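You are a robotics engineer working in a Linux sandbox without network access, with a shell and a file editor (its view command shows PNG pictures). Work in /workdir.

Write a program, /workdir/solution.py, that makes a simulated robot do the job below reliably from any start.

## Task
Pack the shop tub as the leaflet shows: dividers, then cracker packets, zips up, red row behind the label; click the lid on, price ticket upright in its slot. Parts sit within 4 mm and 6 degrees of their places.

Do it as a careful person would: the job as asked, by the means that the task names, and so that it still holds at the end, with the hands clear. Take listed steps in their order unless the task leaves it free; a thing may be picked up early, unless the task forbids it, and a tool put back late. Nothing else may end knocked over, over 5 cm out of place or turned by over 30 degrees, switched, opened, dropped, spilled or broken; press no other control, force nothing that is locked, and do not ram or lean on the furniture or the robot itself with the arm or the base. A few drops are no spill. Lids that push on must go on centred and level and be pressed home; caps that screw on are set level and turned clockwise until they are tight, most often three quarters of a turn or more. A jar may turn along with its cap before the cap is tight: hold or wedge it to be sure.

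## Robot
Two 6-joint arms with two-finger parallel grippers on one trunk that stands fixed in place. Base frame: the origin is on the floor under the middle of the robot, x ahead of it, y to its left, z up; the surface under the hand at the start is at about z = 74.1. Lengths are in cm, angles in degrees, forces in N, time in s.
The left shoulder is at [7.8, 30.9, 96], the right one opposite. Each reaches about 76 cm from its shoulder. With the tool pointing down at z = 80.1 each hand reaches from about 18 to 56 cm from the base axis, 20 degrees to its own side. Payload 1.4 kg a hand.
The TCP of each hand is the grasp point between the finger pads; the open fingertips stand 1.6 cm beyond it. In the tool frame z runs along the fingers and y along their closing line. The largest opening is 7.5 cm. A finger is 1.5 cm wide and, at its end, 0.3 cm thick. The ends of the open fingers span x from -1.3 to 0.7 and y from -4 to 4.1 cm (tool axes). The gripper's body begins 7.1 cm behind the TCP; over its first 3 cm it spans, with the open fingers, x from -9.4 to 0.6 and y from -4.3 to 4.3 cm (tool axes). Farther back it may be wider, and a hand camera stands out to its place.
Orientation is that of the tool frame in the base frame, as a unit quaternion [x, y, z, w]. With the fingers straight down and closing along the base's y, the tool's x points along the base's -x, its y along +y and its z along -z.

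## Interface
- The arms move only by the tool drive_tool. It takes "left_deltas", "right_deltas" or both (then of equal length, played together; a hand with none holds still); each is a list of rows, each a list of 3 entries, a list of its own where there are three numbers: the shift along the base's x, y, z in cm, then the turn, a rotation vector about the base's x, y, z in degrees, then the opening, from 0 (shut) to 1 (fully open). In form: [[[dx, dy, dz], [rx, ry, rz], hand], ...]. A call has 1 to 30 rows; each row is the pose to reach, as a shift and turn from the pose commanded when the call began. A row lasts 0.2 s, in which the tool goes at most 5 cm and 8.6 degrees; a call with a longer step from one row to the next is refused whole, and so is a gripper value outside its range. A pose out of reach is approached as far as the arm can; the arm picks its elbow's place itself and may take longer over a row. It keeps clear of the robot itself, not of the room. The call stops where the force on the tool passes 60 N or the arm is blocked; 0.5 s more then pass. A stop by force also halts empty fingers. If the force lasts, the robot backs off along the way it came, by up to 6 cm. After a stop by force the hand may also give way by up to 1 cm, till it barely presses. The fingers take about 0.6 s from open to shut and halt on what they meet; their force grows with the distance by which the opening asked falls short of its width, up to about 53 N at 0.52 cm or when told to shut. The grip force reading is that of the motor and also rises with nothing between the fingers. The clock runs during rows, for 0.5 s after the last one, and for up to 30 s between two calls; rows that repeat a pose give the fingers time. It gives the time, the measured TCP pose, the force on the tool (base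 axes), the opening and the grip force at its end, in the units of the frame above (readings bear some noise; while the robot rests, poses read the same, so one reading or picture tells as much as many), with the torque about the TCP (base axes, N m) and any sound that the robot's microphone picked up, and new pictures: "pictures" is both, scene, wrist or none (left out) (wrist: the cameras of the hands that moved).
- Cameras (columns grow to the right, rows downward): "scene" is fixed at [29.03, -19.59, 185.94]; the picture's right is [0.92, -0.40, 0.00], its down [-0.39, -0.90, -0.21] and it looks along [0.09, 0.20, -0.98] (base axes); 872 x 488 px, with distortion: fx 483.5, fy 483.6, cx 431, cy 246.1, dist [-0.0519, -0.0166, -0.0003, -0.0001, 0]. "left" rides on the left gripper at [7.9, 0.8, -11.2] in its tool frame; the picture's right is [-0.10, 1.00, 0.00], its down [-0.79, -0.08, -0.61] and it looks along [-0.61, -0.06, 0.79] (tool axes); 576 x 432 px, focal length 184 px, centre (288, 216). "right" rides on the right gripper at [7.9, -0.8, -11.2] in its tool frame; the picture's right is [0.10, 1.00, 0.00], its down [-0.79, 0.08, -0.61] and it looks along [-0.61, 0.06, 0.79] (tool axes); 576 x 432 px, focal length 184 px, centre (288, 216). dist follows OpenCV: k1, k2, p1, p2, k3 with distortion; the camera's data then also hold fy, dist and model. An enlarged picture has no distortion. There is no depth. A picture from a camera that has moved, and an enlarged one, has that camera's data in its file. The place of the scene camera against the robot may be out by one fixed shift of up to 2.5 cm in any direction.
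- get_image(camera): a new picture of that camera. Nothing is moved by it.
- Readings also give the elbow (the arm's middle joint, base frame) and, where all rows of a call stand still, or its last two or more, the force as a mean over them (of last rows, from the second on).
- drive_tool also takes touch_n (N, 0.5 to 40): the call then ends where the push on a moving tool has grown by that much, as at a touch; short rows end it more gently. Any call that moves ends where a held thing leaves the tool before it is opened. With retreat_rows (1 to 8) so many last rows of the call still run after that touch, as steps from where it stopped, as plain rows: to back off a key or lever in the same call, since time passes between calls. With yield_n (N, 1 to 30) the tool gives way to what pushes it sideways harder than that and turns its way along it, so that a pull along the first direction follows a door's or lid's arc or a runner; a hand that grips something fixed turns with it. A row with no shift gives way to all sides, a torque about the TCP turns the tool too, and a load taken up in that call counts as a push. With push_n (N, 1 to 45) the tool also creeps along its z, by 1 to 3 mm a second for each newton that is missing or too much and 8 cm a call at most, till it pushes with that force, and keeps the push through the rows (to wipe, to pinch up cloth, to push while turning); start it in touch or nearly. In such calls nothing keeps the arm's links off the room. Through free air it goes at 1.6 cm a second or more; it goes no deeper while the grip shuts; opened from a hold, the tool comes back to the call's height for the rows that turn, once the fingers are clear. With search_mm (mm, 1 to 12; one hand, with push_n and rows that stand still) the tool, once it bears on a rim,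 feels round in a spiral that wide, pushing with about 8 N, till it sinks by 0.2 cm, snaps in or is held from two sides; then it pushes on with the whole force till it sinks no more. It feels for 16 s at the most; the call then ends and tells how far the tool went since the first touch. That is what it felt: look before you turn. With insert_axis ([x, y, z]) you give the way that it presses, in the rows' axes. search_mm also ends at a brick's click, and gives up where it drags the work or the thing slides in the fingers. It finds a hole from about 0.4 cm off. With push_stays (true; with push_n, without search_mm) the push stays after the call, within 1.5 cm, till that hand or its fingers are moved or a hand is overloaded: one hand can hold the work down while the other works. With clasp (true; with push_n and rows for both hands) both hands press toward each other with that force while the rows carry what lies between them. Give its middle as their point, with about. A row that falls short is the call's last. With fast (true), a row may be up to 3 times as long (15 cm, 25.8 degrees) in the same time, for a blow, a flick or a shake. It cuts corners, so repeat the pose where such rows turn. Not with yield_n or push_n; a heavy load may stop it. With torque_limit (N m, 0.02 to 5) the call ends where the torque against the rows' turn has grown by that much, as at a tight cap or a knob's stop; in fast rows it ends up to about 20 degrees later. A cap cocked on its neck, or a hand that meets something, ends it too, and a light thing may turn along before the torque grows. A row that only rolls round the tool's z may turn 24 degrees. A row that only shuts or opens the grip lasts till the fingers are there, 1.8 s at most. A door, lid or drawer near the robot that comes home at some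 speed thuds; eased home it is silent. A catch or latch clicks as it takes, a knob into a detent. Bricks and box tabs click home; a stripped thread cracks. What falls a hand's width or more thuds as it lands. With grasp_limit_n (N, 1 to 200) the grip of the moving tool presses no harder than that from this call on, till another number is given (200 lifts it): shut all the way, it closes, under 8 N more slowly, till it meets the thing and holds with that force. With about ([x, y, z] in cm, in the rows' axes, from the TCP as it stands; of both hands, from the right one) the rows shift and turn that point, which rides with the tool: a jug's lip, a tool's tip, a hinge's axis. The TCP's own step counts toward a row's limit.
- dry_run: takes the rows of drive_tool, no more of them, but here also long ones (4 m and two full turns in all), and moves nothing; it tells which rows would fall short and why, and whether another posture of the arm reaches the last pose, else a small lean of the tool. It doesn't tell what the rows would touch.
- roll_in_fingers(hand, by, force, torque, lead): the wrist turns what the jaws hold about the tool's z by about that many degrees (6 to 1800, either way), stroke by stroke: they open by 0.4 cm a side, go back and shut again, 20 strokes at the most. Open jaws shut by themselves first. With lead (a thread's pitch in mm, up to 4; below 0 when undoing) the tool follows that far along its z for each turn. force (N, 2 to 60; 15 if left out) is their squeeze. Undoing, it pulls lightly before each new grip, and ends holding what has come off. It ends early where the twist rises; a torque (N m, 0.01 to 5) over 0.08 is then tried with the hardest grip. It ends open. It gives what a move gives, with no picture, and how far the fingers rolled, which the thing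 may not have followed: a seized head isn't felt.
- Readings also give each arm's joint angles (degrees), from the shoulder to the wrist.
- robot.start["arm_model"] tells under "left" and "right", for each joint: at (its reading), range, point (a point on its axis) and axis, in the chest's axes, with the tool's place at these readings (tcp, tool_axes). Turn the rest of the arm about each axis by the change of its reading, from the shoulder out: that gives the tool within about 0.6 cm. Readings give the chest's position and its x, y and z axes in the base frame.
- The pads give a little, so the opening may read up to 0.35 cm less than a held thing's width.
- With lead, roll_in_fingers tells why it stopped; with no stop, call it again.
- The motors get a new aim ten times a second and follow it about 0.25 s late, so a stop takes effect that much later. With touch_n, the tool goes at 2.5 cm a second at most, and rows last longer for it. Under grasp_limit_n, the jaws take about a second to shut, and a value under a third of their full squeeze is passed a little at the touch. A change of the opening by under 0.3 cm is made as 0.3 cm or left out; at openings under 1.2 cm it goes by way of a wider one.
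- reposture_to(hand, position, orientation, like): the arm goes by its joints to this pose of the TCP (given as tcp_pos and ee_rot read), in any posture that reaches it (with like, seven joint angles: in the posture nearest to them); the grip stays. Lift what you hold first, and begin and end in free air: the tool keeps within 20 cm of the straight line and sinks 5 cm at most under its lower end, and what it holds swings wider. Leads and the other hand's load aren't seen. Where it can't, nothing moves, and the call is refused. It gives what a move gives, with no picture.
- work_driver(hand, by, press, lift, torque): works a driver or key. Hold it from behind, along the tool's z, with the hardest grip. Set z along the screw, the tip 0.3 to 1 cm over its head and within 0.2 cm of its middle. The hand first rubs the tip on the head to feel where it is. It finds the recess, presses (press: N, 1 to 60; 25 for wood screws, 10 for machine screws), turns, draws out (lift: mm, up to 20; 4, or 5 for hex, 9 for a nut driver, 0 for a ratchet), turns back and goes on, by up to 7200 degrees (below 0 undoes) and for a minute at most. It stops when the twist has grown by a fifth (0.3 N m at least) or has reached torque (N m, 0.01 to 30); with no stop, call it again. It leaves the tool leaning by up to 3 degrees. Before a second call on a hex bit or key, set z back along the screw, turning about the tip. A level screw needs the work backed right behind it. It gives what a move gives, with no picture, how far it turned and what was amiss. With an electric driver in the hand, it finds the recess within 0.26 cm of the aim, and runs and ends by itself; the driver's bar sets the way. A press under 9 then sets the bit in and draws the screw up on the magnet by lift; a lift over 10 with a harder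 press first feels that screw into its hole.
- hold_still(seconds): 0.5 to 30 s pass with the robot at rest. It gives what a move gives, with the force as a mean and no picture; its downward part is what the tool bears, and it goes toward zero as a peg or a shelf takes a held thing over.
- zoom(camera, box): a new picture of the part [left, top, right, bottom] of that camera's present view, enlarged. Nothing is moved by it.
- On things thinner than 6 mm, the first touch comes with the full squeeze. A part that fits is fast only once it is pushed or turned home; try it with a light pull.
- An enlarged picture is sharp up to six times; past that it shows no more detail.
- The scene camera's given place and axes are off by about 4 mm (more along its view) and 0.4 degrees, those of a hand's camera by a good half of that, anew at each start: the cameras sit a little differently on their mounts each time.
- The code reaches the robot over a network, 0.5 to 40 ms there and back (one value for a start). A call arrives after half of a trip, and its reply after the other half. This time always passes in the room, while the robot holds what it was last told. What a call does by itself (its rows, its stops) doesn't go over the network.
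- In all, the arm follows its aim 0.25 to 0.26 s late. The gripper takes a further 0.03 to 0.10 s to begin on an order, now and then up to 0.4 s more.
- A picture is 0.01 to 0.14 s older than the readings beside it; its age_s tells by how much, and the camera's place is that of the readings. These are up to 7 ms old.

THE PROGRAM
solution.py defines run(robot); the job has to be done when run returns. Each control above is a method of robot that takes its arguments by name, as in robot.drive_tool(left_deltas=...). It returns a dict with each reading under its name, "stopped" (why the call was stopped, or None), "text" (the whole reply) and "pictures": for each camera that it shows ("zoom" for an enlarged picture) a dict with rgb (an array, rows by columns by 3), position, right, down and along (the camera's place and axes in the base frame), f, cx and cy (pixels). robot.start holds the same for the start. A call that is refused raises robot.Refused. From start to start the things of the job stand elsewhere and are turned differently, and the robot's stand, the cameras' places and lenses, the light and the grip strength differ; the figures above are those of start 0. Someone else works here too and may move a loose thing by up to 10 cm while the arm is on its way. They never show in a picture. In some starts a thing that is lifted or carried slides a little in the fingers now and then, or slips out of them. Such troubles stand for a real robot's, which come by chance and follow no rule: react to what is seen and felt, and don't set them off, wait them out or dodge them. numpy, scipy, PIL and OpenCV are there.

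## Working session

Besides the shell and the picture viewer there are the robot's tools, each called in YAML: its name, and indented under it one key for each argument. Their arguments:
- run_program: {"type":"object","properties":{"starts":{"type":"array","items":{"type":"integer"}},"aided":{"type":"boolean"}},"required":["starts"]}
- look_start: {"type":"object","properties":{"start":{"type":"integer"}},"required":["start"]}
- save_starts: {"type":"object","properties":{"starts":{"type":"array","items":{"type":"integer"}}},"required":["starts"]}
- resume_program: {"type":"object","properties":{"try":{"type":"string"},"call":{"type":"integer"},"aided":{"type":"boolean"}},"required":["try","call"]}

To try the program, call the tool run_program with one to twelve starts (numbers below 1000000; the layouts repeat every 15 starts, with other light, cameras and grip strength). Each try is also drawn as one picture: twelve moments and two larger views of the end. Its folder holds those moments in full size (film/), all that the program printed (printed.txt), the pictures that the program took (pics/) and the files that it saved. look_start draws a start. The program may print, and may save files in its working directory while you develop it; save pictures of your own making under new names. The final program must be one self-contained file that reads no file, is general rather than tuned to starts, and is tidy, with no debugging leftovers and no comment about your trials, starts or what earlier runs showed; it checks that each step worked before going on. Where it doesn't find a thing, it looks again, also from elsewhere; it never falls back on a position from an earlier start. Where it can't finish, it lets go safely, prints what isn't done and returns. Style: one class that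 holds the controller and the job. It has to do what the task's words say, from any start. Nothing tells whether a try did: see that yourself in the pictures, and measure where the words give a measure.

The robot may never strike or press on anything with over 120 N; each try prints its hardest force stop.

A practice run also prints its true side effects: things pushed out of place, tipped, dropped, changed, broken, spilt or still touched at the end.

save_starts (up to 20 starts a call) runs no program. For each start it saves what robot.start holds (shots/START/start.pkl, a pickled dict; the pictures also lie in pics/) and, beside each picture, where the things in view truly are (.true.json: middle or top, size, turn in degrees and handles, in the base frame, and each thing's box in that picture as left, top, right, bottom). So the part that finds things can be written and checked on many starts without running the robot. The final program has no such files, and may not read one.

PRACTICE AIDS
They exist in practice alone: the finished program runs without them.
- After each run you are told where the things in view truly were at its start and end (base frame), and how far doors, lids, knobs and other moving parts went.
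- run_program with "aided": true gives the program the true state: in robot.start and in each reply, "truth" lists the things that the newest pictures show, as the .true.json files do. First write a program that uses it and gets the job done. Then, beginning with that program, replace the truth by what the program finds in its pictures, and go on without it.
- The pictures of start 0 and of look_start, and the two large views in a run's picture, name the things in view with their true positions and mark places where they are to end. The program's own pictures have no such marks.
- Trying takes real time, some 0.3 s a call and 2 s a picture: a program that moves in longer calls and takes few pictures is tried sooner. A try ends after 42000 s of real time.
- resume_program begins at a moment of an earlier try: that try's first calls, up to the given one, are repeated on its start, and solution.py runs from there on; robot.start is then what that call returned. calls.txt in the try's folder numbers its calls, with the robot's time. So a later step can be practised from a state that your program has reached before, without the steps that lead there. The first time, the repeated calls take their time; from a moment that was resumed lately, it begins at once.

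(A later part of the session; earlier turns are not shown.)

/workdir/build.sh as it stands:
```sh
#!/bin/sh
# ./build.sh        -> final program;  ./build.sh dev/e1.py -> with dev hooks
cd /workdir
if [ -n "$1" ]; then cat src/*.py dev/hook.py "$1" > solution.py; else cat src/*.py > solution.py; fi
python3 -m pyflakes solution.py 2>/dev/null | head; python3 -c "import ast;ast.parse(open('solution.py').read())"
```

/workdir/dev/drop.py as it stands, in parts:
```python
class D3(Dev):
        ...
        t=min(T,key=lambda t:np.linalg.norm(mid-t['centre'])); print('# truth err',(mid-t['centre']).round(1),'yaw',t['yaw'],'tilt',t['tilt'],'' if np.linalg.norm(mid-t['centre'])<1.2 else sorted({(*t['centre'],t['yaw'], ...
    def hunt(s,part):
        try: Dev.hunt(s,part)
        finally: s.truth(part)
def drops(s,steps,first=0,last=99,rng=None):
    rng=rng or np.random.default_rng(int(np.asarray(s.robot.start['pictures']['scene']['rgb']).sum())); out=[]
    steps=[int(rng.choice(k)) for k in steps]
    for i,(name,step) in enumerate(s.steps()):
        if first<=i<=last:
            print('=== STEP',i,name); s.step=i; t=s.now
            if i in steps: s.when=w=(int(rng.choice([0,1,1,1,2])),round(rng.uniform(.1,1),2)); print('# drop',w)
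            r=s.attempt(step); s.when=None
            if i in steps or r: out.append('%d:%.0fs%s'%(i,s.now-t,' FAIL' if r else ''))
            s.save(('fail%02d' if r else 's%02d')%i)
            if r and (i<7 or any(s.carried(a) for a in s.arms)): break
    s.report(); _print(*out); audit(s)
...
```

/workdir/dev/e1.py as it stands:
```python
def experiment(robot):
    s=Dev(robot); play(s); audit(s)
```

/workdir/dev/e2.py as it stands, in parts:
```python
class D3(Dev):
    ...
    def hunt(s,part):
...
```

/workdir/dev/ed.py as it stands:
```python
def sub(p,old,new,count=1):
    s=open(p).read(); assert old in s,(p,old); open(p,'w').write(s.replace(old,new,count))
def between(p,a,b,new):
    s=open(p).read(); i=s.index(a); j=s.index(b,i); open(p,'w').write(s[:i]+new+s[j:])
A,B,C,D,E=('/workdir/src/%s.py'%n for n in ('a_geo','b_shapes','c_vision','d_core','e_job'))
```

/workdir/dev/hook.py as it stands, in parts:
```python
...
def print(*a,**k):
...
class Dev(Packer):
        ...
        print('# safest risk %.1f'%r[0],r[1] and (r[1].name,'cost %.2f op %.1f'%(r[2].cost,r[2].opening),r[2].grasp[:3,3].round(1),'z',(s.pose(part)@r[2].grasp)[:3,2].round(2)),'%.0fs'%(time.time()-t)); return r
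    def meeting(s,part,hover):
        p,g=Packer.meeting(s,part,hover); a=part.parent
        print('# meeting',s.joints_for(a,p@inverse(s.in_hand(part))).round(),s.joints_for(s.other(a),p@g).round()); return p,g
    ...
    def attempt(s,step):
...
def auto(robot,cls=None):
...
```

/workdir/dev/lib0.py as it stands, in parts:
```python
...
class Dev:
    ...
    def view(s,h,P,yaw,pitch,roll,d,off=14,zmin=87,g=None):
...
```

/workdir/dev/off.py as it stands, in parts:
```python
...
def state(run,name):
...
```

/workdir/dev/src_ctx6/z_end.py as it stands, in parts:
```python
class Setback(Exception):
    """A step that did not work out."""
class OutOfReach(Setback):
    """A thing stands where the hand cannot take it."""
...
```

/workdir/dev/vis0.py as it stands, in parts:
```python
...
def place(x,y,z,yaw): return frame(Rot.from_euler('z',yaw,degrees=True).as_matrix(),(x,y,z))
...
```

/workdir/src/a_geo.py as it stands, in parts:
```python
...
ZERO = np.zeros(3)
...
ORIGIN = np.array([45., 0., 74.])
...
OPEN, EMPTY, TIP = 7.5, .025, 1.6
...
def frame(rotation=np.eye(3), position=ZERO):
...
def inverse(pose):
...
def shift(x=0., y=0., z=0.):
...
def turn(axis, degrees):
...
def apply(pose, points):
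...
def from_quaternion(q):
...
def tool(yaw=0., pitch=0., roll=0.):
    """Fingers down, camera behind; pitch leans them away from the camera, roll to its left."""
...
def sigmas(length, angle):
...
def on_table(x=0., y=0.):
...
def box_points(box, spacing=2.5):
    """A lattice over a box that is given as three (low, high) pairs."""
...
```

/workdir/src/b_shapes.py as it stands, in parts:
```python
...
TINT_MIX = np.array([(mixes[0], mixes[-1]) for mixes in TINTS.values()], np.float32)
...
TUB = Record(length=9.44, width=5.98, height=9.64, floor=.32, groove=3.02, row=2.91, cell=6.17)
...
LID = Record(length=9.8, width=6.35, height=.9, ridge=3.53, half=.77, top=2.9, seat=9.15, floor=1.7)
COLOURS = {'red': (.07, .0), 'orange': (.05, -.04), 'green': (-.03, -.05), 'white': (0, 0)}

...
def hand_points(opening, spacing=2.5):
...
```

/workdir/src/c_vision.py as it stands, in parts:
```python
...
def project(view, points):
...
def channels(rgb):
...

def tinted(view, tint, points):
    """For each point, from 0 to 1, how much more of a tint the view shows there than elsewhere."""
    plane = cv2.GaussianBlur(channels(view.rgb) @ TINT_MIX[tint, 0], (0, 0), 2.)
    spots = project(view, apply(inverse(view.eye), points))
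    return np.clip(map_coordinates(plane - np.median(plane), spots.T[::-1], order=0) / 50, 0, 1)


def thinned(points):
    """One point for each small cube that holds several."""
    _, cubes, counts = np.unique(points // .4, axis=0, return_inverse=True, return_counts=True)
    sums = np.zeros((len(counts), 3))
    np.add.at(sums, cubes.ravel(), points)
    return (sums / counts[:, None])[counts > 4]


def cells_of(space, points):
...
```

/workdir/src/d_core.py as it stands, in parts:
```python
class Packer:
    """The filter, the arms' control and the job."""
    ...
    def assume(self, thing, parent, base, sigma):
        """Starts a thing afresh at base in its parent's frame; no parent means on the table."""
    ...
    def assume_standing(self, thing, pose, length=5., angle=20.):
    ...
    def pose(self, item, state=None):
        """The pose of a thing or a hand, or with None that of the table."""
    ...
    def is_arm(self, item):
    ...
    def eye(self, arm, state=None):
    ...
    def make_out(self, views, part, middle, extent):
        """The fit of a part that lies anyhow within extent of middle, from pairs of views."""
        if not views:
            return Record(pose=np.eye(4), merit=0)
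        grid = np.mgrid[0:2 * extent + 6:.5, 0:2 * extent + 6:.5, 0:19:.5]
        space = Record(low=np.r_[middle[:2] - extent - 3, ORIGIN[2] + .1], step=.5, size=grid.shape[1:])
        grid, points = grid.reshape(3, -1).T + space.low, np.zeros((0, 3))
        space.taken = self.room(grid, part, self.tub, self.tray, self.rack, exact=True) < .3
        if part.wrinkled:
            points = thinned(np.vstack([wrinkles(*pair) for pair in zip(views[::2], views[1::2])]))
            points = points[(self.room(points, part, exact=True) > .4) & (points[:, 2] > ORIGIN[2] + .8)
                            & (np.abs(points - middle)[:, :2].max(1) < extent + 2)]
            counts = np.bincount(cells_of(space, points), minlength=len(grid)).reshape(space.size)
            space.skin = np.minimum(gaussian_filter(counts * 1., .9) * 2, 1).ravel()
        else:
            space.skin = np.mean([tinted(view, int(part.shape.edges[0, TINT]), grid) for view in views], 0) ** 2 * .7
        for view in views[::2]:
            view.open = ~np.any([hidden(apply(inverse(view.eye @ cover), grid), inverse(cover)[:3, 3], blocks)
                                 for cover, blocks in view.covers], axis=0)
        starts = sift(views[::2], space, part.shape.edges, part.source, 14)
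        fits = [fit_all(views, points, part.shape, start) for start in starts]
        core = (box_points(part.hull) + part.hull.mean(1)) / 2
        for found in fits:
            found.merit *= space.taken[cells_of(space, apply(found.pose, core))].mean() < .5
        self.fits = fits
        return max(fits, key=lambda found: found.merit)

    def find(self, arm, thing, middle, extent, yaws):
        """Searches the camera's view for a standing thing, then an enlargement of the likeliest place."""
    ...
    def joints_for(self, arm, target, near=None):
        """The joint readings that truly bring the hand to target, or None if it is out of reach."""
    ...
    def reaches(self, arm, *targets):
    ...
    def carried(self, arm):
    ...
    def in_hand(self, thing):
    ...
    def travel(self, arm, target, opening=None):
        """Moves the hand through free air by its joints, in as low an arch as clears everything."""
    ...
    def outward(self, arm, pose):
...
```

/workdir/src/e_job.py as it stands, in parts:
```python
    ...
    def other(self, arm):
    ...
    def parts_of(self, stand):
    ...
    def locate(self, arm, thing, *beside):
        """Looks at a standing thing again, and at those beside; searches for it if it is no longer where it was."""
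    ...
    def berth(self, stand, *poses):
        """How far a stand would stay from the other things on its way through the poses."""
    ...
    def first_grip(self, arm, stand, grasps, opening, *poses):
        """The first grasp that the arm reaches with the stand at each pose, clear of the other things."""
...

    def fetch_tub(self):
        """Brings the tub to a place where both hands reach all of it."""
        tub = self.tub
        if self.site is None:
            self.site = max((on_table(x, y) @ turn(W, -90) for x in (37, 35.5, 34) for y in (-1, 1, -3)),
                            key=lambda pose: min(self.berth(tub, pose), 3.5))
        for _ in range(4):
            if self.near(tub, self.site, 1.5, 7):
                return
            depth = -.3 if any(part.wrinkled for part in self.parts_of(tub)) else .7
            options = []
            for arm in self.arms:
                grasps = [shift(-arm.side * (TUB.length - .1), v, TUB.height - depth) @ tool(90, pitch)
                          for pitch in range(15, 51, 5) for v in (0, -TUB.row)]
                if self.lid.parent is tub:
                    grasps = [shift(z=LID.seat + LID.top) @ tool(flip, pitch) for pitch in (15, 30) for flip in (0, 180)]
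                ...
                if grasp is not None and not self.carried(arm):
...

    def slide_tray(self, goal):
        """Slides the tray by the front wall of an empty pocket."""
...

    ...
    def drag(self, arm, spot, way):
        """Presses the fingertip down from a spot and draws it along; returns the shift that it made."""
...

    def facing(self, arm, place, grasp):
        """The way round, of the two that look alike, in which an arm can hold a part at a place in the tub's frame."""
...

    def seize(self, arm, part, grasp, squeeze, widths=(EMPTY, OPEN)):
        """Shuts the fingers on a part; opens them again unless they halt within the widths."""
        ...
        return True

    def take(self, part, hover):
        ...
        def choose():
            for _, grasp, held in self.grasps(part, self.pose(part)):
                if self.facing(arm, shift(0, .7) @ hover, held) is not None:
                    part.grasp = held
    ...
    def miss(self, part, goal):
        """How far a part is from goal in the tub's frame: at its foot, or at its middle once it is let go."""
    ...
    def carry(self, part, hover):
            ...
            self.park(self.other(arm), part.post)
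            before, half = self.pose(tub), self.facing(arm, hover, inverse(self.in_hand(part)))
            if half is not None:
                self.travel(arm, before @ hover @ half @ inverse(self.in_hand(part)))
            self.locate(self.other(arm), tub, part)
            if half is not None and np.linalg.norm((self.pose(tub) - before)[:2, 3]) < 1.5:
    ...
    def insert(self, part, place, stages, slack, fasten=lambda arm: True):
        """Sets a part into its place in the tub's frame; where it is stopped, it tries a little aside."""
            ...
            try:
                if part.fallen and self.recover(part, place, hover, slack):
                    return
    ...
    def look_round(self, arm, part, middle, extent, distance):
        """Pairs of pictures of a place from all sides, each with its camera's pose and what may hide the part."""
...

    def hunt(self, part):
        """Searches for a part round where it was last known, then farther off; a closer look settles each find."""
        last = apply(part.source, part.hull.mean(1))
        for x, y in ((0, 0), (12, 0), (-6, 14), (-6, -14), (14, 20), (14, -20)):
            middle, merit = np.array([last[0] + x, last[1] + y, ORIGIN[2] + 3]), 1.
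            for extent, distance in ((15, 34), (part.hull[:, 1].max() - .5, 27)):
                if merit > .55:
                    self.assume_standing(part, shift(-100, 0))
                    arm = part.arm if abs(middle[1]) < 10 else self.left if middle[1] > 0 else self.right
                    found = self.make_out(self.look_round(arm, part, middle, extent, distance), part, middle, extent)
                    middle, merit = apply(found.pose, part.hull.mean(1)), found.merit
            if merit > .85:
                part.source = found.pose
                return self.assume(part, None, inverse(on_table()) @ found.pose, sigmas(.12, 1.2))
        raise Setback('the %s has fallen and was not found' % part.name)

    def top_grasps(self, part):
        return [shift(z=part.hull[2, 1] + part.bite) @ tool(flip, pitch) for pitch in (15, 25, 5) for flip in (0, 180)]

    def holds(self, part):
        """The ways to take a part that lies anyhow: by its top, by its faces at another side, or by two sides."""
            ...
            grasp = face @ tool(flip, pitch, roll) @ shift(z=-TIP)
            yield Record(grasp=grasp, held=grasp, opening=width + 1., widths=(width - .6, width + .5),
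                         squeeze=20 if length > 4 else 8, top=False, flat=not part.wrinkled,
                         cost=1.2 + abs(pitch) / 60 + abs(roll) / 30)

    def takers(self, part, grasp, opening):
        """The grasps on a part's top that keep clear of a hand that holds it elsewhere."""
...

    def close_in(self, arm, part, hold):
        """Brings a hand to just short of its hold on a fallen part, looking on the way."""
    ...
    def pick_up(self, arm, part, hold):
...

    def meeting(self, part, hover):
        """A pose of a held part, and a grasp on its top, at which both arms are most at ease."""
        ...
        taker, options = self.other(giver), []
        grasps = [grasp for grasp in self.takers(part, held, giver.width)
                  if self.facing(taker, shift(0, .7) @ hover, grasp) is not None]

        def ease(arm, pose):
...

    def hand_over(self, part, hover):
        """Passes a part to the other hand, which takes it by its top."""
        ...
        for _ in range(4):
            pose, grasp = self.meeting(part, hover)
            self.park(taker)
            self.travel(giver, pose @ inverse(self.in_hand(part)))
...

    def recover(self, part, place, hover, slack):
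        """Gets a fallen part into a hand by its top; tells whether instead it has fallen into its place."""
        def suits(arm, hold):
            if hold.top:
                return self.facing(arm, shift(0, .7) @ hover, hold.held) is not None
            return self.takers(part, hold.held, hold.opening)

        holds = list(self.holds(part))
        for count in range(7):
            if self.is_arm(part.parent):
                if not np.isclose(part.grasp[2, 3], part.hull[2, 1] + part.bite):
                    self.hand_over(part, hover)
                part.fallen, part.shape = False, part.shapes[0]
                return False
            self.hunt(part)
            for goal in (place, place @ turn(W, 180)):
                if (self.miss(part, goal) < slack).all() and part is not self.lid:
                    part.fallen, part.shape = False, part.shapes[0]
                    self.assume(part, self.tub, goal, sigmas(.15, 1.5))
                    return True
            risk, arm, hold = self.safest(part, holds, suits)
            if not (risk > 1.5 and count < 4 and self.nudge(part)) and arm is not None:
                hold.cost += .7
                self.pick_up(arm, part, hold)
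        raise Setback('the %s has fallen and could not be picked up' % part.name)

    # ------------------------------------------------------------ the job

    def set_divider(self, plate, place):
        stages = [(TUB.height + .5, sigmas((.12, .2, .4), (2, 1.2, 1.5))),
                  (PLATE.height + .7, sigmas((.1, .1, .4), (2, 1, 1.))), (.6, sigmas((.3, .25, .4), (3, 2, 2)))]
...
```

```bash
cd /workdir && python3 - <<'EOF'
import sys; sys.path.insert(0,'dev')
from ed import *
between(C,"def tinted(","def thinned(",'''def tinted(view, tint, points):
    """For each point, from 0 to 1, how much more of a tint the view shows there than round about."""
    near, wide = (cv2.GaussianBlur(channels(view.rgb) @ TINT_MIX[tint, 0], (0, 0), size) for size in (2, view.focal / 7))
    spots = project(view, apply(inverse(view.eye), points))
    return np.clip(map_coordinates(near - wide, spots.T[::-1], order=0) / 40, 0, 1)


''')
sub(D,"            found.merit *= space.taken[cells_of(space, apply(found.pose, core))].mean() < .5\n","            free = space.taken[cells_of(space, apply(found.pose, core))].mean() < .5\n            found.merit = (found.merit + .06 * found.pose[2, 2]) * free\n")
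EOF
OMP_NUM_THREADS=1 python3 dev/t_h2.py 66:379 71:328 65:848 68:1188 75:721 67:66 65:758 65:815 66:346 68:1160
```

```text
71:328 ticket 25s [40.9  2.6 83.8] yaw 93 tilt 89 n 353 sc 0.66 M 0.93 rank 1 flip 0.55 next 0.31
66:379 ticket 27s [40.3  3.4 84.1] yaw 108 tilt 90 n 479 sc 0.70 M 0.99 rank 4 flip 0.70 next 0.33
65:848 ticket 26s [36.9 -0.9 87.8] yaw 90 tilt 11 n 419 sc 0.64 M 0.95 rank 4 flip 0.65 next 0.34
68:1188 ticket 26s [ 55.1 -11.5  76.3] yaw 46 tilt 148 n 182 sc 0.33 M 0.42 rank 5 flip 0.31 next 0.35
75:721 ticket 25s [40.7 33.9 77. ] yaw -128 tilt 25 n 457 sc 0.68 M 1.01 rank 4 flip 0.69 next 0.00
67:66 long div 27s [42.6  9.4 76.5] yaw -89 tilt 25 n 567 sc 0.78 M 1.15 rank 18 flip 0.77 next 0.78
65:758 lid 22s [63.3 16.1 76.3] yaw 99 tilt 8 n 590 sc 0.87 M 1.27 rank 24 flip 1.15 next 0.33
65:815 lid 23s [59.6 23.1 76.2] yaw 94 tilt 8 n 681 sc 0.88 M 1.30 rank 18 flip 1.18 next 1.18
66:346 lid 23s [37.6 -2.1 85. ] yaw 88 tilt 4 n 476 sc 0.75 M 1.11 rank 0 flip 0.99 next 0.99
68:1160 lid 22s [62.9 28.1 75.2] yaw -74 tilt 1 n 638 sc 0.85 M 1.25 rank 4 flip 1.13 next 1.13
```

View /tmp/a.png

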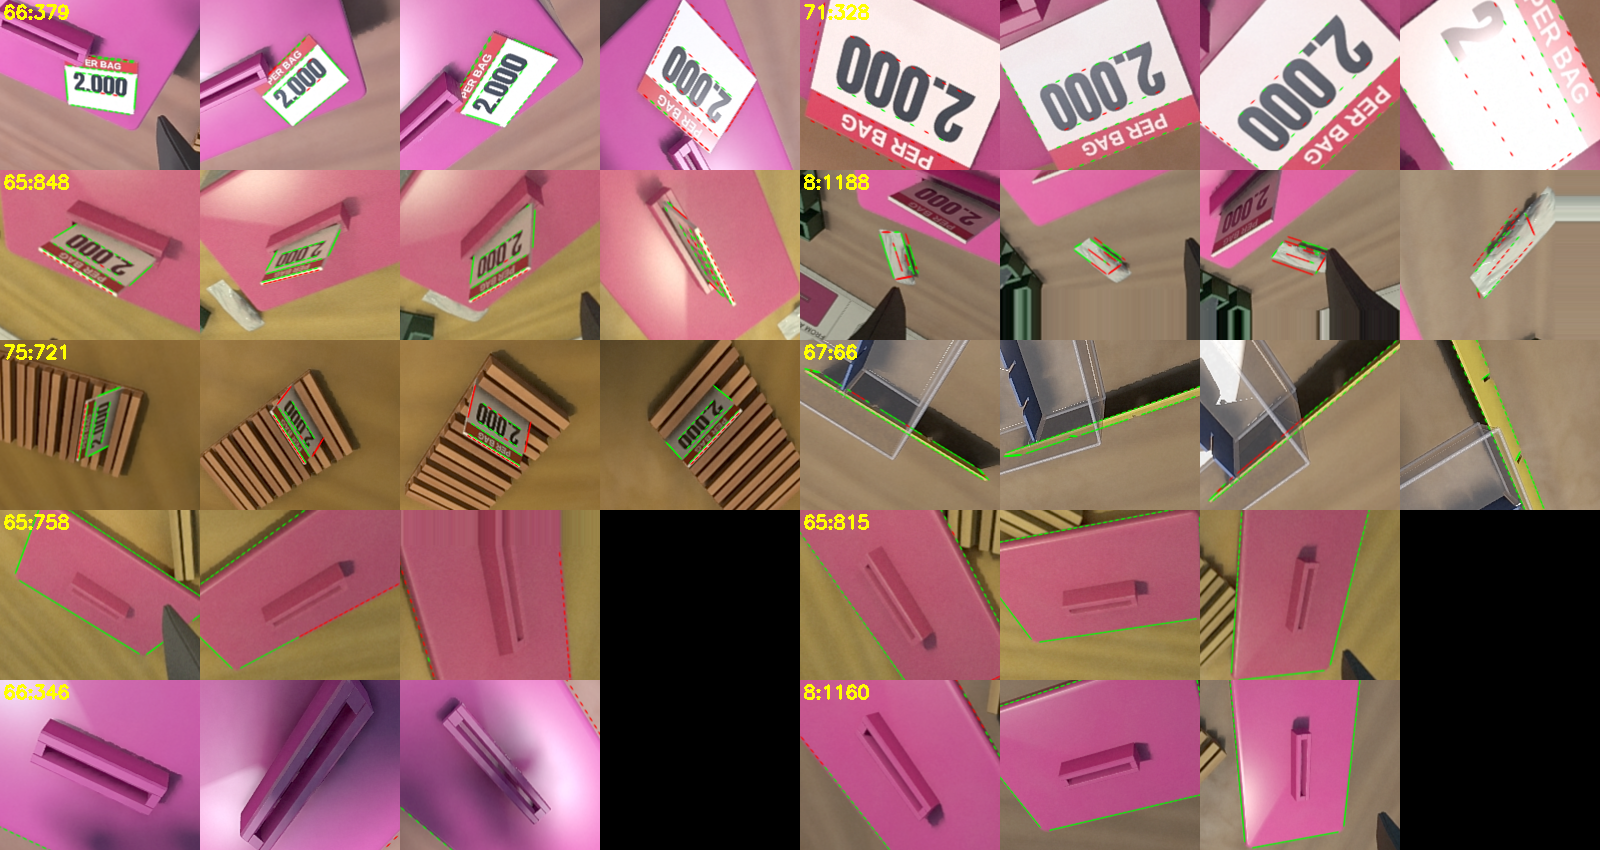

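```bash
cd /workdir && cp -r src src_bak9 && grep -n "POST\b" src/a_geo.py src/d_core.py src/b_shapes.py src/c_vision.py | head -4; python3 - <<'EOF'
import sys; sys.path.insert(0,'dev')
from ed import *
between(E,"    def fetch_tub(self):","    def slide_tray(",'''    def slide_tub(self, goal):
        """Slides the tub by an end wall or by its lid's ridge, with the hand that stands more upright there."""
        tub, options = self.tub, []
        depth = -.3 if any(part.wrinkled for part in self.parts_of(tub)) else .7
        for arm in self.arms:
            grasps = [shift(-arm.side * (TUB.length - .1), v, TUB.height - depth) @ tool(90, pitch)
                      for pitch in range(15, 51, 5) for v in (0, -TUB.row)]
            if self.lid.parent is tub:
                grasps = [shift(z=LID.seat + LID.top) @ tool(flip, pitch) for pitch in (15, 30) for flip in (0, 180)]
            grasp = self.first_grip(arm, tub, grasps, 2.6, shift(1.) @ self.pose(tub), goal)
            if grasp is not None and not self.carried(arm):
                options.append((grasp[2, 2], arm, grasps))
        if not options:
            raise OutOfReach('the tub is out of reach')
        _, arm, grasps = min(options, key=lambda option: option[0])
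        self.slide(arm, tub, goal, grasps, 2.6)
        self.locate(self.other(arm), tub)

    def fetch_tub(self):
        """Brings the tub to a place where both hands reach all of it."""
        if self.site is None:
            self.site = max((on_table(x, y) @ turn(W, -90) for x in (37, 35.5, 34) for y in (-1, 1, -3)),
                            key=lambda pose: min(self.berth(self.tub, pose), 3.5))
        for _ in range(4):
            if self.near(self.tub, self.site, 1.5, 7):
                return
            with suppress(OutOfReach):
                self.slide_tub(self.site)
        raise Setback('the tub could not be brought to the packing place')

''')
between(E,"    def facing(self","    def seize(",'''    def facing(self, arm, pose, grasp):
        """The way round, of the two that look alike, in which an arm can hold a part at a pose."""
        return next((half for half in (np.eye(4), turn(W, 180)) if self.reaches(arm, pose @ half @ grasp)), None)

''')
sub(E,"self.facing(arm, shift(0, .7) @ hover, held)","self.facing(arm, shift(.7) @ self.pose(self.tub) @ hover, held)")
sub(E,"before, half = self.pose(tub), self.facing(arm, hover, inverse(self.in_hand(part)))\n            if half is not None:\n                self.travel(arm, before @ hover @ half @ inverse(self.in_hand(part)))\n",
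"before, grasp = self.pose(tub), inverse(self.in_hand(part))\n            half = self.facing(arm, before @ hover, grasp)\n            if half is None:\n                self.site = NEAR_SITE\n            else:\n                self.travel(arm, before @ hover @ half @ grasp)\n")
sub(E,"self.recover(part, place, hover, slack):","self.recover(part, place, shift(.7) @ NEAR_SITE @ hover, slack):")
between(E,"    def hunt(self","    def top_grasps",'''    def hunt(self, part):
        """Searches for a part round where it was last known, then farther off; a closer look settles each find."""
        last = apply(part.source, part.hull.mean(1))
        places = [(np.r_[last[:2] + aside, ORIGIN[2] + 3], 15)
                  for aside in ((0, 0), (12, 0), (-6, 14), (-6, -14), (14, 20), (14, -20))]
        for middle, wide in (places[0], (last - 2 * W, 6), *places[1:]):
            for extent, distance, enough in ((wide, 34, .55), (8.5, 27, .8)):
                self.assume_standing(part, shift(-100, 0))
                arm = part.arm if abs(middle[1]) < 10 else self.left if middle[1] > 0 else self.right
                found = self.make_out(self.look_round(arm, part, middle, extent, distance), part, middle, extent)
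                middle = apply(found.pose, part.hull.mean(1))
                if found.merit < enough:
                    break
            else:
                part.source = found.pose
                return self.assume(part, None, inverse(on_table()) @ found.pose, sigmas(.12, 1.2))
        raise Setback('the %s has fallen and was not found' % part.name)

''')
sub(E,"""widths=(width - .6, width + .5),
                         squeeze=20 if length > 4 else 8,""","""widths=(width - 1.2, width + .6),
                         squeeze=20 if length > 4 else 4,""")
between(E,"    def takers(self","    def close_in(",'''    def takers(self, part, arm, hover, held, *openings):
        """The grasps on a part's top by which an arm can take it from the other hand and bring it to hover."""
        giver = apply(held, np.vstack([hand_points(opening) for opening in openings]))
        taker = hand_points(part.opening)
        needed = np.where(taker[:, 2] > -2, 1., 2.5) - .3 * (len(openings) == 1)
        return [top for top in self.top_grasps(part)
                if (cdist(giver, apply(top, taker)) > needed).all() and self.facing(arm, hover, top) is not None]

    def risk(self, part, target, opening):
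        """How much a hand at target would crowd the table and the things other than the part."""
        points = apply(target @ shift(z=-.6), hand_points(opening, .5))
        return np.maximum(.3 - np.minimum(self.room(points, part, exact=True), points[:, 2] - ORIGIN[2]), 0).sum()

    def safest(self, part, holds, suits):
        """The least risky of the suitable holds: its risk, the arm for it, and the hold."""
        pose, best = self.pose(part), (np.inf, np.inf, None, None)
        for hold, arm in product(sorted(holds, key=lambda hold: hold.cost), self.arms):
            target = pose @ hold.grasp
            if (hold.cost < best[0] and target[2, 2] < -.55 and self.reaches(arm, target, target @ shift(z=-4))
                    and self.reaches(arm, shift(*self.outward(arm, pose) + 2 * W) @ target)):
                risk = self.risk(part, target, hold.opening)
                if hold.cost + risk < best[0] and suits(arm, hold):
                    best = hold.cost + risk, risk, arm, hold
        return best[1:]

    def make_room(self, part):
        """Slides a stand away from a part that has fallen on the table beside it; tells whether there was one."""
        points = apply(self.pose(part), box_points(part.hull, 1.))
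        feet = points[points[:, 2] < ORIGIN[2] + .6]

        def gap(stand, pose, spots):
            local = apply(inverse(pose), spots)[:, :2]
            return np.maximum(stand.hull[:2, 0] - local, local - stand.hull[:2, 1]).max(1).min(initial=4.)

        for stand, slide in ((self.tub, self.slide_tub), (self.tray, self.slide_tray), (self.rack, self.slide_rack)):
            start = self.pose(stand)
            goals = [shift(*way) @ start for way in sorted(product(range(-6, 5, 2), range(-6, 7, 2)), key=np.linalg.norm)]
            goal = max(goals, key=lambda goal: gap(stand, goal, points) - 9 * (self.berth(stand, goal) < 1))
            if len(feet) and gap(stand, start, feet) > -1 and gap(stand, goal, points) > gap(stand, start, points) + 1:
                with suppress(OutOfReach):
                    slide(goal)
                    return True
        return False

    def nudge(self, part):
        """Draws a fallen part by a fingertip to where it is easier to take; tells whether there is such a place."""
        pose, way = self.pose(part), ZERO
        points, middle = apply(pose, box_points(part.hull, 1.)), apply(pose, part.hull.mean(1))

        def cramp(way):
            far = min(np.hypot(*(middle + way - arm.chain.points[0])[:2]) for arm in self.arms) - 45
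            room = self.room(points + way + 3 * W, part, exact=True)
            return np.square(np.maximum(3 - room, 0)).mean() + max(far, 0) / 10

        def suits(arm, tip):
            ends = [shift(*share * way) @ pose @ tip.grasp for share in (.5, 1)]
            return self.reaches(arm, *ends) and all(self.risk(part, end, 0) < 1.5 for end in ends)

        for _ in range(14):
            way = min((way + (x, y, 0) for x, y in product((0, -.5, .5), repeat=2)), key=cramp)
        if np.linalg.norm(way) < .9:
            return False
        back = -way / np.linalg.norm(way)
        spots = (apply(pose, np.unique(box_points(part.hull * [[1], [0], [1]], 2.), axis=0)) + middle) / 2
        spots = [(spot + (part.hull[1, 1] + .6) * W, 1 + np.linalg.norm(spot - middle + back) / 2) for spot in spots]
        if points[:, 2].min() < ORIGIN[2] + .6:
            behind = middle + (((points - middle) @ back).max() + 1.5) * back
            spots.append((np.r_[behind[:2], ORIGIN[2] + 1], 0))
        tips = [Record(grasp=inverse(pose) @ shift(*spot) @ tool(yaw, pitch) @ shift(z=-TIP), opening=0.,
                       cost=cost + pitch / 100 + tool(yaw)[:3, 0] @ back / 4)
                for spot, cost in spots for yaw in range(-120, 121, 30) for pitch in (5, 30, 45)]
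        risk, arm, tip = self.safest(part, tips, suits)
        if risk < 1.5:
            self.close_in(arm, part, tip)
            part.source = self.drag(arm, self.pose(part) @ tip.grasp, way) @ pose
        return risk < 1.5

''')
sub(E,"""        grasps = [grasp for grasp in self.takers(part, held, giver.width)
                  if self.facing(taker, shift(0, .7) @ hover, grasp) is not None]
""","        grasps = self.takers(part, taker, hover, held, giver.width)\n")
between(E,"    def recover(self","    # ------------------------------------------------------------ the job",'''    def recover(self, part, place, hover, slack):
        """Gets a fallen part into a hand that can bring it to hover; tells whether it has fallen into its place."""
        def suits(arm, hold):
            if hold.top:
                return self.facing(arm, hover, hold.held) is not None
            return self.takers(part, self.other(arm), hover, hold.held, *hold.widths)

        holds = list(self.holds(part))
        for count in range(8):
            if self.is_arm(part.parent):
                if not np.isclose(part.grasp[2, 3], part.hull[2, 1] + part.bite):
                    self.hand_over(part, hover)
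                part.fallen, part.shape = False, part.shapes[0]
                self.fetch_tub()
                return False
            self.hunt(part)
            for goal in (place, place @ turn(W, 180)):
                if (self.miss(part, goal) < slack).all() and part is not self.lid:
                    part.fallen, part.shape = False, part.shapes[0]
                    self.assume(part, self.tub, goal, sigmas(.15, 1.5))
                    return True
            risk, arm, hold = self.safest(part, holds, suits)
            if risk > 1.5 and count < 5 and (self.make_room(part) or (risk > 8 or count % 2) and self.nudge(part)):
                continue
            if risk < 25:
                hold.cost += .7
                self.pick_up(arm, part, hold)
        raise Setback('the %s has fallen and could not be picked up' % part.name)

''')
EOF
grep -n -B2 -A6 "SIDE_POST =" src/*.py | cut -c1-170; grep -n -A4 "^def tool\|^def on_table" src/a_geo.py
```

```text
src/a_geo.py:27:SIDE_POST, FRONT_POST = (28, 25, 106, -34, 42), (15, 12, 104, -70, 30)
88:def tool(yaw=0., pitch=0., roll=0.):
89-    """Fingers down, camera behind; pitch leans them away from the camera, roll to its left."""
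90-    return turn(W, yaw) @ turn(U, roll) @ turn(V, -pitch) @ frame(np.diag([-1., 1., -1.]))
91-
92-
--
97:def on_table(x=0., y=0.):
98-    return shift(x, y, ORIGIN[2])
99-
100-
101-def box_points(box, spacing=2.5):
```

```bash
cd /workdir && sed -n 1,30p src/a_geo.py | grep -v import; python3 - <<'EOF'
import sys; sys.path.insert(0,'dev')
from ed import *
sub(B,"COLOURS = {","NEAR_SITE = on_table(34, 0) @ turn(W, -90)\nCOLOURS = {")
EOF
cat > dev/t.py <<'EOF'
from off import *
import time
from multiprocessing import Pool
s=state('052_start77','fail16'); pk=s.carried(s.right); s.assume_standing(pk,shift(-100,0))
def one(a):
    k,side,i=a; part=[pk,s.shorts[0],s.longs[0],s.ticket][k]; arm=s.arms[side]; hold=list(s.holds(part))[i]
    hover=shift(.7)@NEAR_SITE@[shift(TUB.cell*(2*side-1),1.5*TUB.row,11),shift(TUB.groove,0,11)@turn(W,90),shift(0,TUB.row,11),shift(0,0,13.7)][k]
    if hold.top or not s.takers(part,s.other(arm),hover,hold.held,*hold.widths): return 0
    old=part.parent,part.base; s.assume(part,arm,inverse(hold.held),np.zeros(6)); arm.width=np.mean(hold.widths)
    try: s.meeting(part,hover); r=1
    except Setback: r=-1; print(a,hold.grasp[:3,3].round(1),hold.grasp[:3,2].round(2),hold.grasp[:3,0].round(2),round(hold.opening,1),len(s.takers(part,s.other(arm),hover,hold.held,arm.width)))
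    part.parent,part.base=old; return r
rng=np.random.default_rng(0)
for k in range(4):
    n=len(list(s.holds([pk,s.shorts[0],s.longs[0],s.ticket][k]))); t=time.time()
    R=Pool(2).map(one,[(k,int(rng.integers(2)),int(rng.integers(40,n))) for _ in range(50)]); print(k,n,[R.count(x) for x in(0,1,-1)],time.time()-t,flush=True)
EOF
cd dev; OMP_NUM_THREADS=1 python3 t.py
```

```text
"""Packs the shop tub: dividers, cracker packets, lid and price ticket.

Every thing is an edge model that is fitted to the hand cameras' pictures. One Kalman filter holds
the places of the things together with the arms' hidden errors, so each look also calibrates the
arm that took it. Lengths are in cm at the things' nominal size; their common scale is estimated.
"""


U, V, W = np.eye(3)
ZERO = np.zeros(3)
DEG = np.pi / 180
ORIGIN = np.array([45., 0., 74.])
JOINTS = [0, 1, 3, 4, 5, 6]
OPEN, EMPTY, TIP = 7.5, .025, 1.6
SWING = np.arange(-42, 43, 6)
SIDE_POST, FRONT_POST = (28, 25, 106, -34, 42), (15, 12, 104, -70, 30)


# ---------------------------------------------------------------- geometry
0 326 [24, 26, 0] 28.798967123031616
(1, 1, 156) [-5.2 -1.3  2.6] [ 0.5   0.87 -0.  ] [ 0.87 -0.5  -0.  ] 6.3 5
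(1, 1, 143) [-5.5  1.1  2.6] [ 0.71 -0.71 -0.  ] [-0.71 -0.71 -0.  ] 6.3 2
(1, 0, 146) [-4.4  1.5  2.6] [ 0. -1. -0.] [ 1. -0.  0.] 6.3 3
1 186 [20, 27, 3] 40.37815022468567
2 186 [8, 39, 3] 59.34093379974365
3 182 [42, 8, 0] 9.94775676727295
```

```bash
cd /workdir && python3 - <<'EOF'
import sys; sys.path.insert(0,'dev')
from ed import *
between(E,"    def takers(self","    def risk(",'')
between(E,"    def top_grasps(self","    def holds(",'')
between(E,"    def meeting(self","    def hand_over(",'''    def meeting(self, part, giver, held, openings, hover):
        """Where the other hand best takes a held part by its top: the joints' margin, the part's pose, the grasp."""
        taker, options = self.other(giver), [(-1, None, None)]
        holding = apply(held, np.vstack([hand_points(opening) for opening in openings]))
        taking = hand_points(part.opening)
        needed = np.where(taking[:, 2] > -2, .4, 1.9) + .3 * len(openings)
        grasps = [shift(z=part.hull[2, 1] + part.bite) @ tool(flip, pitch) for pitch in (15, 25, 5) for flip in (0, 180)]
        grasps = [grasp for grasp in grasps if (cdist(holding, apply(grasp, taking)) > needed).all()
                  and self.facing(taker, hover, grasp) is not None]

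        def ease(arm, pose):
            if apply(pose, (-4.4, 0, -20))[1] * arm.side < 7 or pose[2, 2] > .2:
                return -1
            sets = [self.joints_for(arm, pose @ shift(z=-back)) for back in (0, 8)]
            return min(-1 if joints is None else np.abs(arm.limits.T - joints).min() for joints in sets)

        for quaternion in np.random.default_rng(0).normal(size=(1500 * bool(grasps), 4)):
            pose = frame(from_quaternion(quaternion), (44, 0, ORIGIN[2] + 23)) @ shift(*-part.hull.mean(1))
            giving = ease(giver, pose @ held)
            options += [(min(giving, ease(taker, pose @ grasp)), pose, grasp) for grasp in grasps if giving > 0]
        return max(options, key=lambda option: option[0])

''')
sub(E,"            pose, grasp = self.meeting(part, hover)\n","            _, pose, grasp = self.meeting(part, giver, inverse(self.in_hand(part)), [giver.width], hover)\n            if pose is None:\n                break\n")
sub(E,"return self.takers(part, self.other(arm), hover, hold.held, *hold.widths)","return self.meeting(part, arm, hold.held, hold.widths, hover)[0] > 5")
between('dev/hook.py',"    def meeting(s","    def hunt(s,part)","""    def make_room(s,part):
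        r=Packer.make_room(s,part); print('# make_room',r); return r
""")
sub('dev/drop.py',"            r=s.attempt(step); s.when=None\n","            s.limit=t+1100\n            try: r=s.attempt(step)\n            except TimeoutError: r=True\n            s.when=None\n")
sub('dev/drop.py',"        try: Dev.hunt(s,part)","        if s.now>getattr(s,'limit',1e9): raise TimeoutError\n        try: Dev.hunt(s,part)")
sub('dev/drop.py',"if r and (i<7 or any(s.carried(a) for a in s.arms)): break","if r: break")
EOF
grep -A3 "^def from_quat" src/a_geo.py
cat dev/drop.py > dev/e4.py; cat >> dev/e4.py <<'EOF'
def experiment(robot):
    s=auto(robot,D3); s.when=None; drops(s,[],s.step,s.step)
EOF
./build.sh dev/e4.py; for r in 55:8 57:8 65:9 65:14 66:21 67:4 68:9 71:21 75:12 76:15 77:16; do echo -n "$r "; awk "/=== STEP ${r#*:} /,0" runs/052_start${r%:*}/log.txt | grep -m1 "SAVED slip"; done
```

```text
def from_quaternion(q):
    q = np.array(q, float) / np.linalg.norm(q)
    sine = np.linalg.norm(q[:3])
    return rotation(q[:3] / max(sine, 1e-9) * 2 * np.arctan2(sine, q[3]))
55:8 SAVED slip230 t 347.4 call 230
57:8 SAVED slip225 t 338.6 call 225
65:9 SAVED slip292 t 518.2 call 292
65:14 SAVED slip1714 t 3654.8 call 1714
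66:21 SAVED slip924 t 1650.4 call 924
67:4 SAVED slip129 t 218.7 call 129
68:9 SAVED slip249 t 385.3 call 249
71:21 SAVED slip759 t 1363.4 call 759
75:12 SAVED slip376 t 623.2 call 376
76:15 SAVED slip476 t 787.4 call 476
77:16 SAVED slip695 t 1266.9 call 695
```

resume_program:
  try: "052_start65"
  call: 292
  aided: true

```text
start 65: the program ran to its end; ended at 518 s after 0 calls; force stops 0; side effects: none; picture: runs/053_start65/film.png
truly, at the start (base frame, cm): shop tub middle [56.7, -12.3, 79.4], turned -128.0 degrees; red cracker packet middle [40.5, -39.0, 79.4], turned -72.0 degrees; red cracker packet middle [47.8, -29.2, 79.4], turned -72.0 degrees; red cracker packet middle [37.9, -47.2, 79.4], turned -72.0 degrees; orange cracker packet middle [33.6, -33.8, 79.4], turned -72.0 degrees; orange cracker packet middle [52.2, -42.7, 79.4], turned -72.0 degrees; orange cracker packet middle [45.3, -37.5, 79.4], turned -72.0 degrees; green cracker packet middle [43.1, -30.7, 79.4], turned -72.0 degrees; green cracker packet middle [35.8, -40.5, 79.4], turned -72.0 degrees; green cracker packet middle [47.4, -44.2, 79.4], turned -72.0 degrees; white cracker packet middle [50.0, -35.9, 79.4], turned -72.0 degrees; white cracker packet middle [38.4, -32.2, 79.4], turned -72.0 degrees; white cracker packet middle [42.7, -45.7, 79.4], turned -72.0 degrees; short divider middle [46.0, 25.1, 77.7], turned -128.0 degrees; short divider middle [48.1, 23.5, 77.7], turned -128.0 degrees; long divider middle [50.1, 21.9, 77.7], turned -128.0 degrees
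truly, at the end (base frame, cm): shop tub middle [37.6, -0.3, 79.4], turned -89.0 degrees; red cracker packet middle [33.1, -0.4, 79.2], turned 90.0 degrees; red cracker packet middle [41.2, -16.6, 75.4], turned -80.0 degrees; red cracker packet middle [33.2, -6.8, 79.2], turned 91.0 degrees; orange cracker packet middle [33.6, -33.8, 79.4], turned -72.0 degrees; orange cracker packet middle [52.2, -42.7, 79.4], turned -72.0 degrees; green cracker packet middle [43.1, -30.7, 79.4], turned -72.0 degrees; green cracker packet middle [47.4, -44.2, 79.4], turned -72.0 degrees; white cracker packet middle [38.4, -32.2, 79.4], turned -72.0 degrees; white cracker packet middle [42.7, -45.7, 79.4], turned -72.0 degrees; short divider middle [37.8, -3.5, 77.5], turned -179.0 degrees; short divider middle [37.6, 2.9, 77.5], turned -179.0 degrees; long divider middle [40.7, -0.2, 77.5], turned 91.0 degrees; long divider middle [37.7, -0.3, 77.5], turned 91.0 degrees; long divider middle [34.7, -0.3, 77.5], turned -89.0 degrees; price ticket middle [43.9, 26.7, 77.5], turned -128.0 degrees
resume (np.float64(0.0), '052_start65', 'slip292')
                ~~~~~^^^^^^^^^^^^^^^^^^^^
  File "solution.py", line 2061, in drops
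    rng=rng or np.random.default_rng(int(np.asarray(s.robot.start['pictures']['scene']['rgb']).sum())); out=[]
                                                    ~~~~~~~~~~~~~~~~~~~~~~~~~^^^^^^^^^
KeyError: 'scene'

real 0 s
```

resume_program:
  try: "052_start66"
  call: 924
  aided: true

```text
start 66: the program ran to its end; ended at 1650 s after 0 calls; force stops 0; side effects: none; picture: runs/054_start66/film.png
truly, at the start (base frame, cm): shop tub middle [58.0, -6.0, 79.6], turned -117.0 degrees; red cracker packet middle [50.3, -31.1, 79.6], turned -129.0 degrees; red cracker packet middle [62.1, -31.9, 79.6], turned -129.0 degrees; red cracker packet middle [42.2, -33.4, 79.6], turned -129.0 degrees; orange cracker packet middle [50.9, -22.7, 79.6], turned -129.0 degrees; orange cracker packet middle [53.4, -42.5, 79.6], turned -129.0 degrees; orange cracker packet middle [54.0, -34.2, 79.6], turned -129.0 degrees; green cracker packet middle [58.4, -28.9, 79.6], turned -129.0 degrees; green cracker packet middle [46.5, -28.1, 79.6], turned -129.0 degrees; green cracker packet middle [49.7, -39.5, 79.6], turned -129.0 degrees; white cracker packet middle [57.8, -37.2, 79.6], turned -129.0 degrees; white cracker packet middle [54.6, -25.8, 79.6], turned -129.0 degrees; white cracker packet middle [45.9, -36.4, 79.6], turned -129.0 degrees; short divider middle [48.2, 20.0, 78.0], turned -78.0 degrees; short divider middle [50.7, 20.5, 78.0], turned -78.0 degrees; long divider middle [53.1, 21.0, 78.0], turned -78.0 degrees
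truly, at the end (base frame, cm): shop tub middle [37.3, -1.7, 79.6], turned -91.0 degrees; red cracker packet middle [33.0, -1.7, 79.4], turned -90.0 degrees; red cracker packet middle [32.9, 4.6, 79.4], turned -91.0 degrees; red cracker packet middle [32.8, -7.9, 79.4], turned -91.0 degrees; orange cracker packet middle [35.8, -7.9, 79.4], turned -91.0 degrees; orange cracker packet middle [35.9, 4.4, 79.4], turned -91.0 degrees; orange cracker packet middle [35.9, -1.7, 79.4], turned -91.0 degrees; green cracker packet middle [38.7, -1.7, 79.4], turned -91.0 degrees; green cracker packet middle [38.8, -7.9, 79.4], turned -91.0 degrees; green cracker packet middle [38.9, 4.6, 79.4], turned 89.0 degrees; white cracker packet middle [41.7, 4.4, 79.4], turned -91.0 degrees; white cracker packet middle [41.7, -7.9, 79.4], turned -90.0 degrees; white cracker packet middle [41.7, -1.7, 79.4], turned -91.0 degrees; short divider middle [37.3, -4.8, 77.8], turned -1.0 degrees; short divider middle [37.4, 1.4, 77.8], turned -1.0 degrees; long divider middle [40.3, -1.7, 77.8], turned -91.0 degrees
resume (np.float64(0.0), '052_start66', 'slip924')
                ~~~~~^^^^^^^^^^^^^^^^^^^^
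  File "solution.py", line 2061, in drops
    rng=rng or np.random.default_rng(int(np.asarray(s.robot.start['pictures']['scene']['rgb']).sum())); out=[]
                                                    ~~~~~~~~~~~~~~~~~~~~~~~~~^^^^^^^^^
KeyError: 'scene'

real 0 s
```

resume_program:
  try: "052_start67"
  call: 129
  aided: true

```text
start 67: the program ran to its end; ended at 219 s after 0 calls; force stops 0; side effects: none; picture: runs/055_start67/film.png
truly, at the start (base frame, cm): shop tub middle [51.4, 5.0, 78.2], turned -84.0 degrees; red cracker packet middle [43.1, -22.9, 78.2], turned -105.0 degrees; red cracker packet middle [54.0, -18.8, 78.2], turned -105.0 degrees; red cracker packet middle [36.8, -28.1, 78.2], turned -105.0 degrees; orange cracker packet middle [40.3, -15.1, 78.2], turned -105.0 degrees; orange cracker packet middle [50.6, -31.8, 78.2], turned -105.0 degrees; orange cracker packet middle [47.7, -24.1, 78.2], turned -105.0 degrees; green cracker packet middle [49.5, -17.6, 78.2], turned -105.0 degrees; green cracker packet middle [38.6, -21.6, 78.2], turned -105.0 degrees; green cracker packet middle [46.0, -30.6, 78.2], turned -105.0 degrees; white cracker packet middle [52.3, -25.3, 78.2], turned -105.0 degrees; white cracker packet middle [44.9, -16.4, 78.2], turned -105.0 degrees; white cracker packet middle [41.4, -29.4, 78.2], turned -105.0 degrees; short divider middle [40.0, 38.5, 76.7], turned -85.0 degrees; short divider middle [42.5, 38.7, 76.7], turned -85.0 degrees; long divider middle [44.9, 39.0, 76.7], turned -85.0 degrees
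truly, at the end (base frame, cm): shop tub middle [35.7, 0.6, 78.2], turned -89.0 degrees; red cracker packet middle [43.1, -22.9, 78.2], turned -105.0 degrees; red cracker packet middle [54.0, -18.8, 78.2], turned -105.0 degrees; red cracker packet middle [36.8, -28.1, 78.2], turned -105.0 degrees; orange cracker packet middle [40.3, -15.1, 78.2], turned -105.0 degrees; orange cracker packet middle [50.6, -31.8, 78.2], turned -105.0 degrees; orange cracker packet middle [47.7, -24.1, 78.2], turned -105.0 degrees; green cracker packet middle [49.5, -17.6, 78.2], turned -105.0 degrees; green cracker packet middle [38.6, -21.6, 78.2], turned -105.0 degrees; green cracker packet middle [46.0, -30.6, 78.2], turned -105.0 degrees; white cracker packet middle [52.3, -25.3, 78.2], turned -105.0 degrees; white cracker packet middle [44.9, -16.4, 78.2], turned -105.0 degrees; white cracker packet middle [41.4, -29.4, 78.2], turned -105.0 degrees; short divider middle [35.7, -2.4, 76.5], turned 1.0 degrees; short divider middle [35.7, 3.6, 76.5], turned 1.0 degrees; long divider middle [42.6, 9.2, 75.9], turned -88.0 degrees
resume (np.float64(0.0), '052_start67', 'slip129')
                ~~~~~^^^^^^^^^^^^^^^^^^^^
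  File "solution.py", line 2061, in drops
    rng=rng or np.random.default_rng(int(np.asarray(s.robot.start['pictures']['scene']['rgb']).sum())); out=[]
                                                    ~~~~~~~~~~~~~~~~~~~~~~~~~^^^^^^^^^
KeyError: 'scene'

real 0 s
```

resume_program:
  try: "052_start76"
  call: 476
  aided: true

```text
start 76: the program ran to its end; ended at 787 s after 0 calls; force stops 0; side effects: none; picture: runs/056_start76/film.png
truly, at the start (base frame, cm): shop tub middle [57.2, 0.9, 78.8], turned -120.0 degrees; red cracker packet middle [51.0, -24.9, 78.8], turned -131.0 degrees; red cracker packet middle [62.4, -26.0, 78.8], turned -131.0 degrees; red cracker packet middle [43.1, -26.9, 78.8], turned -131.0 degrees; orange cracker packet middle [51.8, -16.9, 78.8], turned -131.0 degrees; orange cracker packet middle [53.7, -36.1, 78.8], turned -131.0 degrees; orange cracker packet middle [54.5, -28.0, 78.8], turned -131.0 degrees; green cracker packet middle [58.8, -23.0, 78.8], turned -131.0 degrees; green cracker packet middle [47.4, -21.9, 78.8], turned -131.0 degrees; green cracker packet middle [50.2, -33.0, 78.8], turned -131.0 degrees; white cracker packet middle [58.1, -31.0, 78.8], turned -131.0 degrees; white cracker packet middle [55.3, -19.9, 78.8], turned -131.0 degrees; white cracker packet middle [46.7, -30.0, 78.8], turned -131.0 degrees; short divider middle [49.9, 27.1, 77.3], turned -83.0 degrees; short divider middle [52.3, 27.4, 77.3], turned -83.0 degrees; long divider middle [54.7, 27.6, 77.3], turned -83.0 degrees
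truly, at the end (base frame, cm): shop tub middle [38.3, -1.5, 78.8], turned -89.0 degrees; red cracker packet middle [34.2, -1.6, 78.6], turned -89.0 degrees; red cracker packet middle [34.1, 4.2, 78.6], turned -89.0 degrees; red cracker packet middle [34.2, -7.6, 78.6], turned -89.0 degrees; orange cracker packet middle [37.0, -7.5, 78.6], turned -90.0 degrees; orange cracker packet middle [36.9, 4.4, 78.6], turned -89.0 degrees; orange cracker packet middle [36.8, -1.6, 78.6], turned -89.0 degrees; green cracker packet middle [39.7, -1.6, 78.6], turned -89.0 degrees; green cracker packet middle [39.8, -7.5, 78.6], turned -89.0 degrees; green cracker packet middle [46.7, 0.5, 75.2], turned -179.0 degrees; white cracker packet middle [58.1, -31.0, 78.8], turned -131.0 degrees; white cracker packet middle [55.3, -19.9, 78.8], turned -131.0 degrees; short divider middle [38.4, -4.5, 77.1], turned 1.0 degrees; short divider middle [38.3, 1.5, 77.1], turned 1.0 degrees; long divider middle [41.2, -1.5, 77.1], turned -90.0 degrees; long divider middle [38.4, -1.5, 77.1], turned -89.0 degrees
resume (np.float64(0.0), '052_start76', 'slip476')
                ~~~~~^^^^^^^^^^^^^^^^^^^^
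  File "solution.py", line 2061, in drops
    rng=rng or np.random.default_rng(int(np.asarray(s.robot.start['pictures']['scene']['rgb']).sum())); out=[]
                                                    ~~~~~~~~~~~~~~~~~~~~~~~~~^^^^^^^^^
KeyError: 'scene'

real 0 s
```

```bash
cd /workdir && sed -i 's/drops(s,\[\],s.step,s.step)/drops(s,[],s.step,s.step,np.random.default_rng(0))/' dev/e4.py && ./build.sh dev/e4.py
```

```text
(no output)
```

resume_program:
  try: "052_start66"
  call: 924
  aided: true

```text
start 66: the program ran to its end; ended at 2422 s after 411 calls; force stops 0; side effects: none; picture: runs/057_start66/film.png
truly, at the start (base frame, cm): shop tub middle [58.0, -6.0, 79.6], turned -117.0 degrees; red cracker packet middle [50.3, -31.1, 79.6], turned -129.0 degrees; red cracker packet middle [62.1, -31.9, 79.6], turned -129.0 degrees; red cracker packet middle [42.2, -33.4, 79.6], turned -129.0 degrees; orange cracker packet middle [50.9, -22.7, 79.6], turned -129.0 degrees; orange cracker packet middle [53.4, -42.5, 79.6], turned -129.0 degrees; orange cracker packet middle [54.0, -34.2, 79.6], turned -129.0 degrees; green cracker packet middle [58.4, -28.9, 79.6], turned -129.0 degrees; green cracker packet middle [46.5, -28.1, 79.6], turned -129.0 degrees; green cracker packet middle [49.7, -39.5, 79.6], turned -129.0 degrees; white cracker packet middle [57.8, -37.2, 79.6], turned -129.0 degrees; white cracker packet middle [54.6, -25.8, 79.6], turned -129.0 degrees; white cracker packet middle [45.9, -36.4, 79.6], turned -129.0 degrees; short divider middle [48.2, 20.0, 78.0], turned -78.0 degrees; short divider middle [50.7, 20.5, 78.0], turned -78.0 degrees; long divider middle [53.1, 21.0, 78.0], turned -78.0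 degrees
truly, at the end (base frame, cm): shop tub middle [36.9, -1.0, 79.6], turned -89.0 degrees; red cracker packet middle [32.5, -1.1, 79.4], turned -89.0 degrees; red cracker packet middle [32.3, 5.1, 79.4], turned -89.0 degrees; red cracker packet middle [32.5, -7.3, 79.4], turned -89.0 degrees; orange cracker packet middle [35.3, 5.1, 79.4], turned -89.0 degrees; green cracker packet middle [38.3, 5.3, 79.4], turned 90.0 degrees; white cracker packet middle [41.1, 5.1, 79.4], turned -89.0 degrees; short divider middle [37.0, -4.1, 77.8], turned 1.0 degrees; short divider middle [36.9, 2.1, 77.8], turned 1.0 degrees; long divider middle [39.9, -1.0, 77.8], turned -89.0 degrees; long divider middle [36.9, -1.0, 77.8], turned -90.0 degrees; long divider middle [34.0, -1.1, 77.8], turned -90.0 degrees; price ticket middle [36.9, -1.0, 87.9], turned 90.0 degrees; shop tub lid middle [36.9, -1.0, 85.2], turned 91.0 degrees; divider stand middle [51.9, 20.8, 75.6], turned -78.0 degrees; bag rack middle [52.2, -32.7, 76.5], turned -130.0 degrees
resume (np.float64(0.0), '052_start66', 'slip924')

AUDIT pac9 0.17 y1 t0; div5 0.12 y1 t0; tic1 0.14 y1 t0; lid1 0.18 y0 t0;
real 876 s
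```

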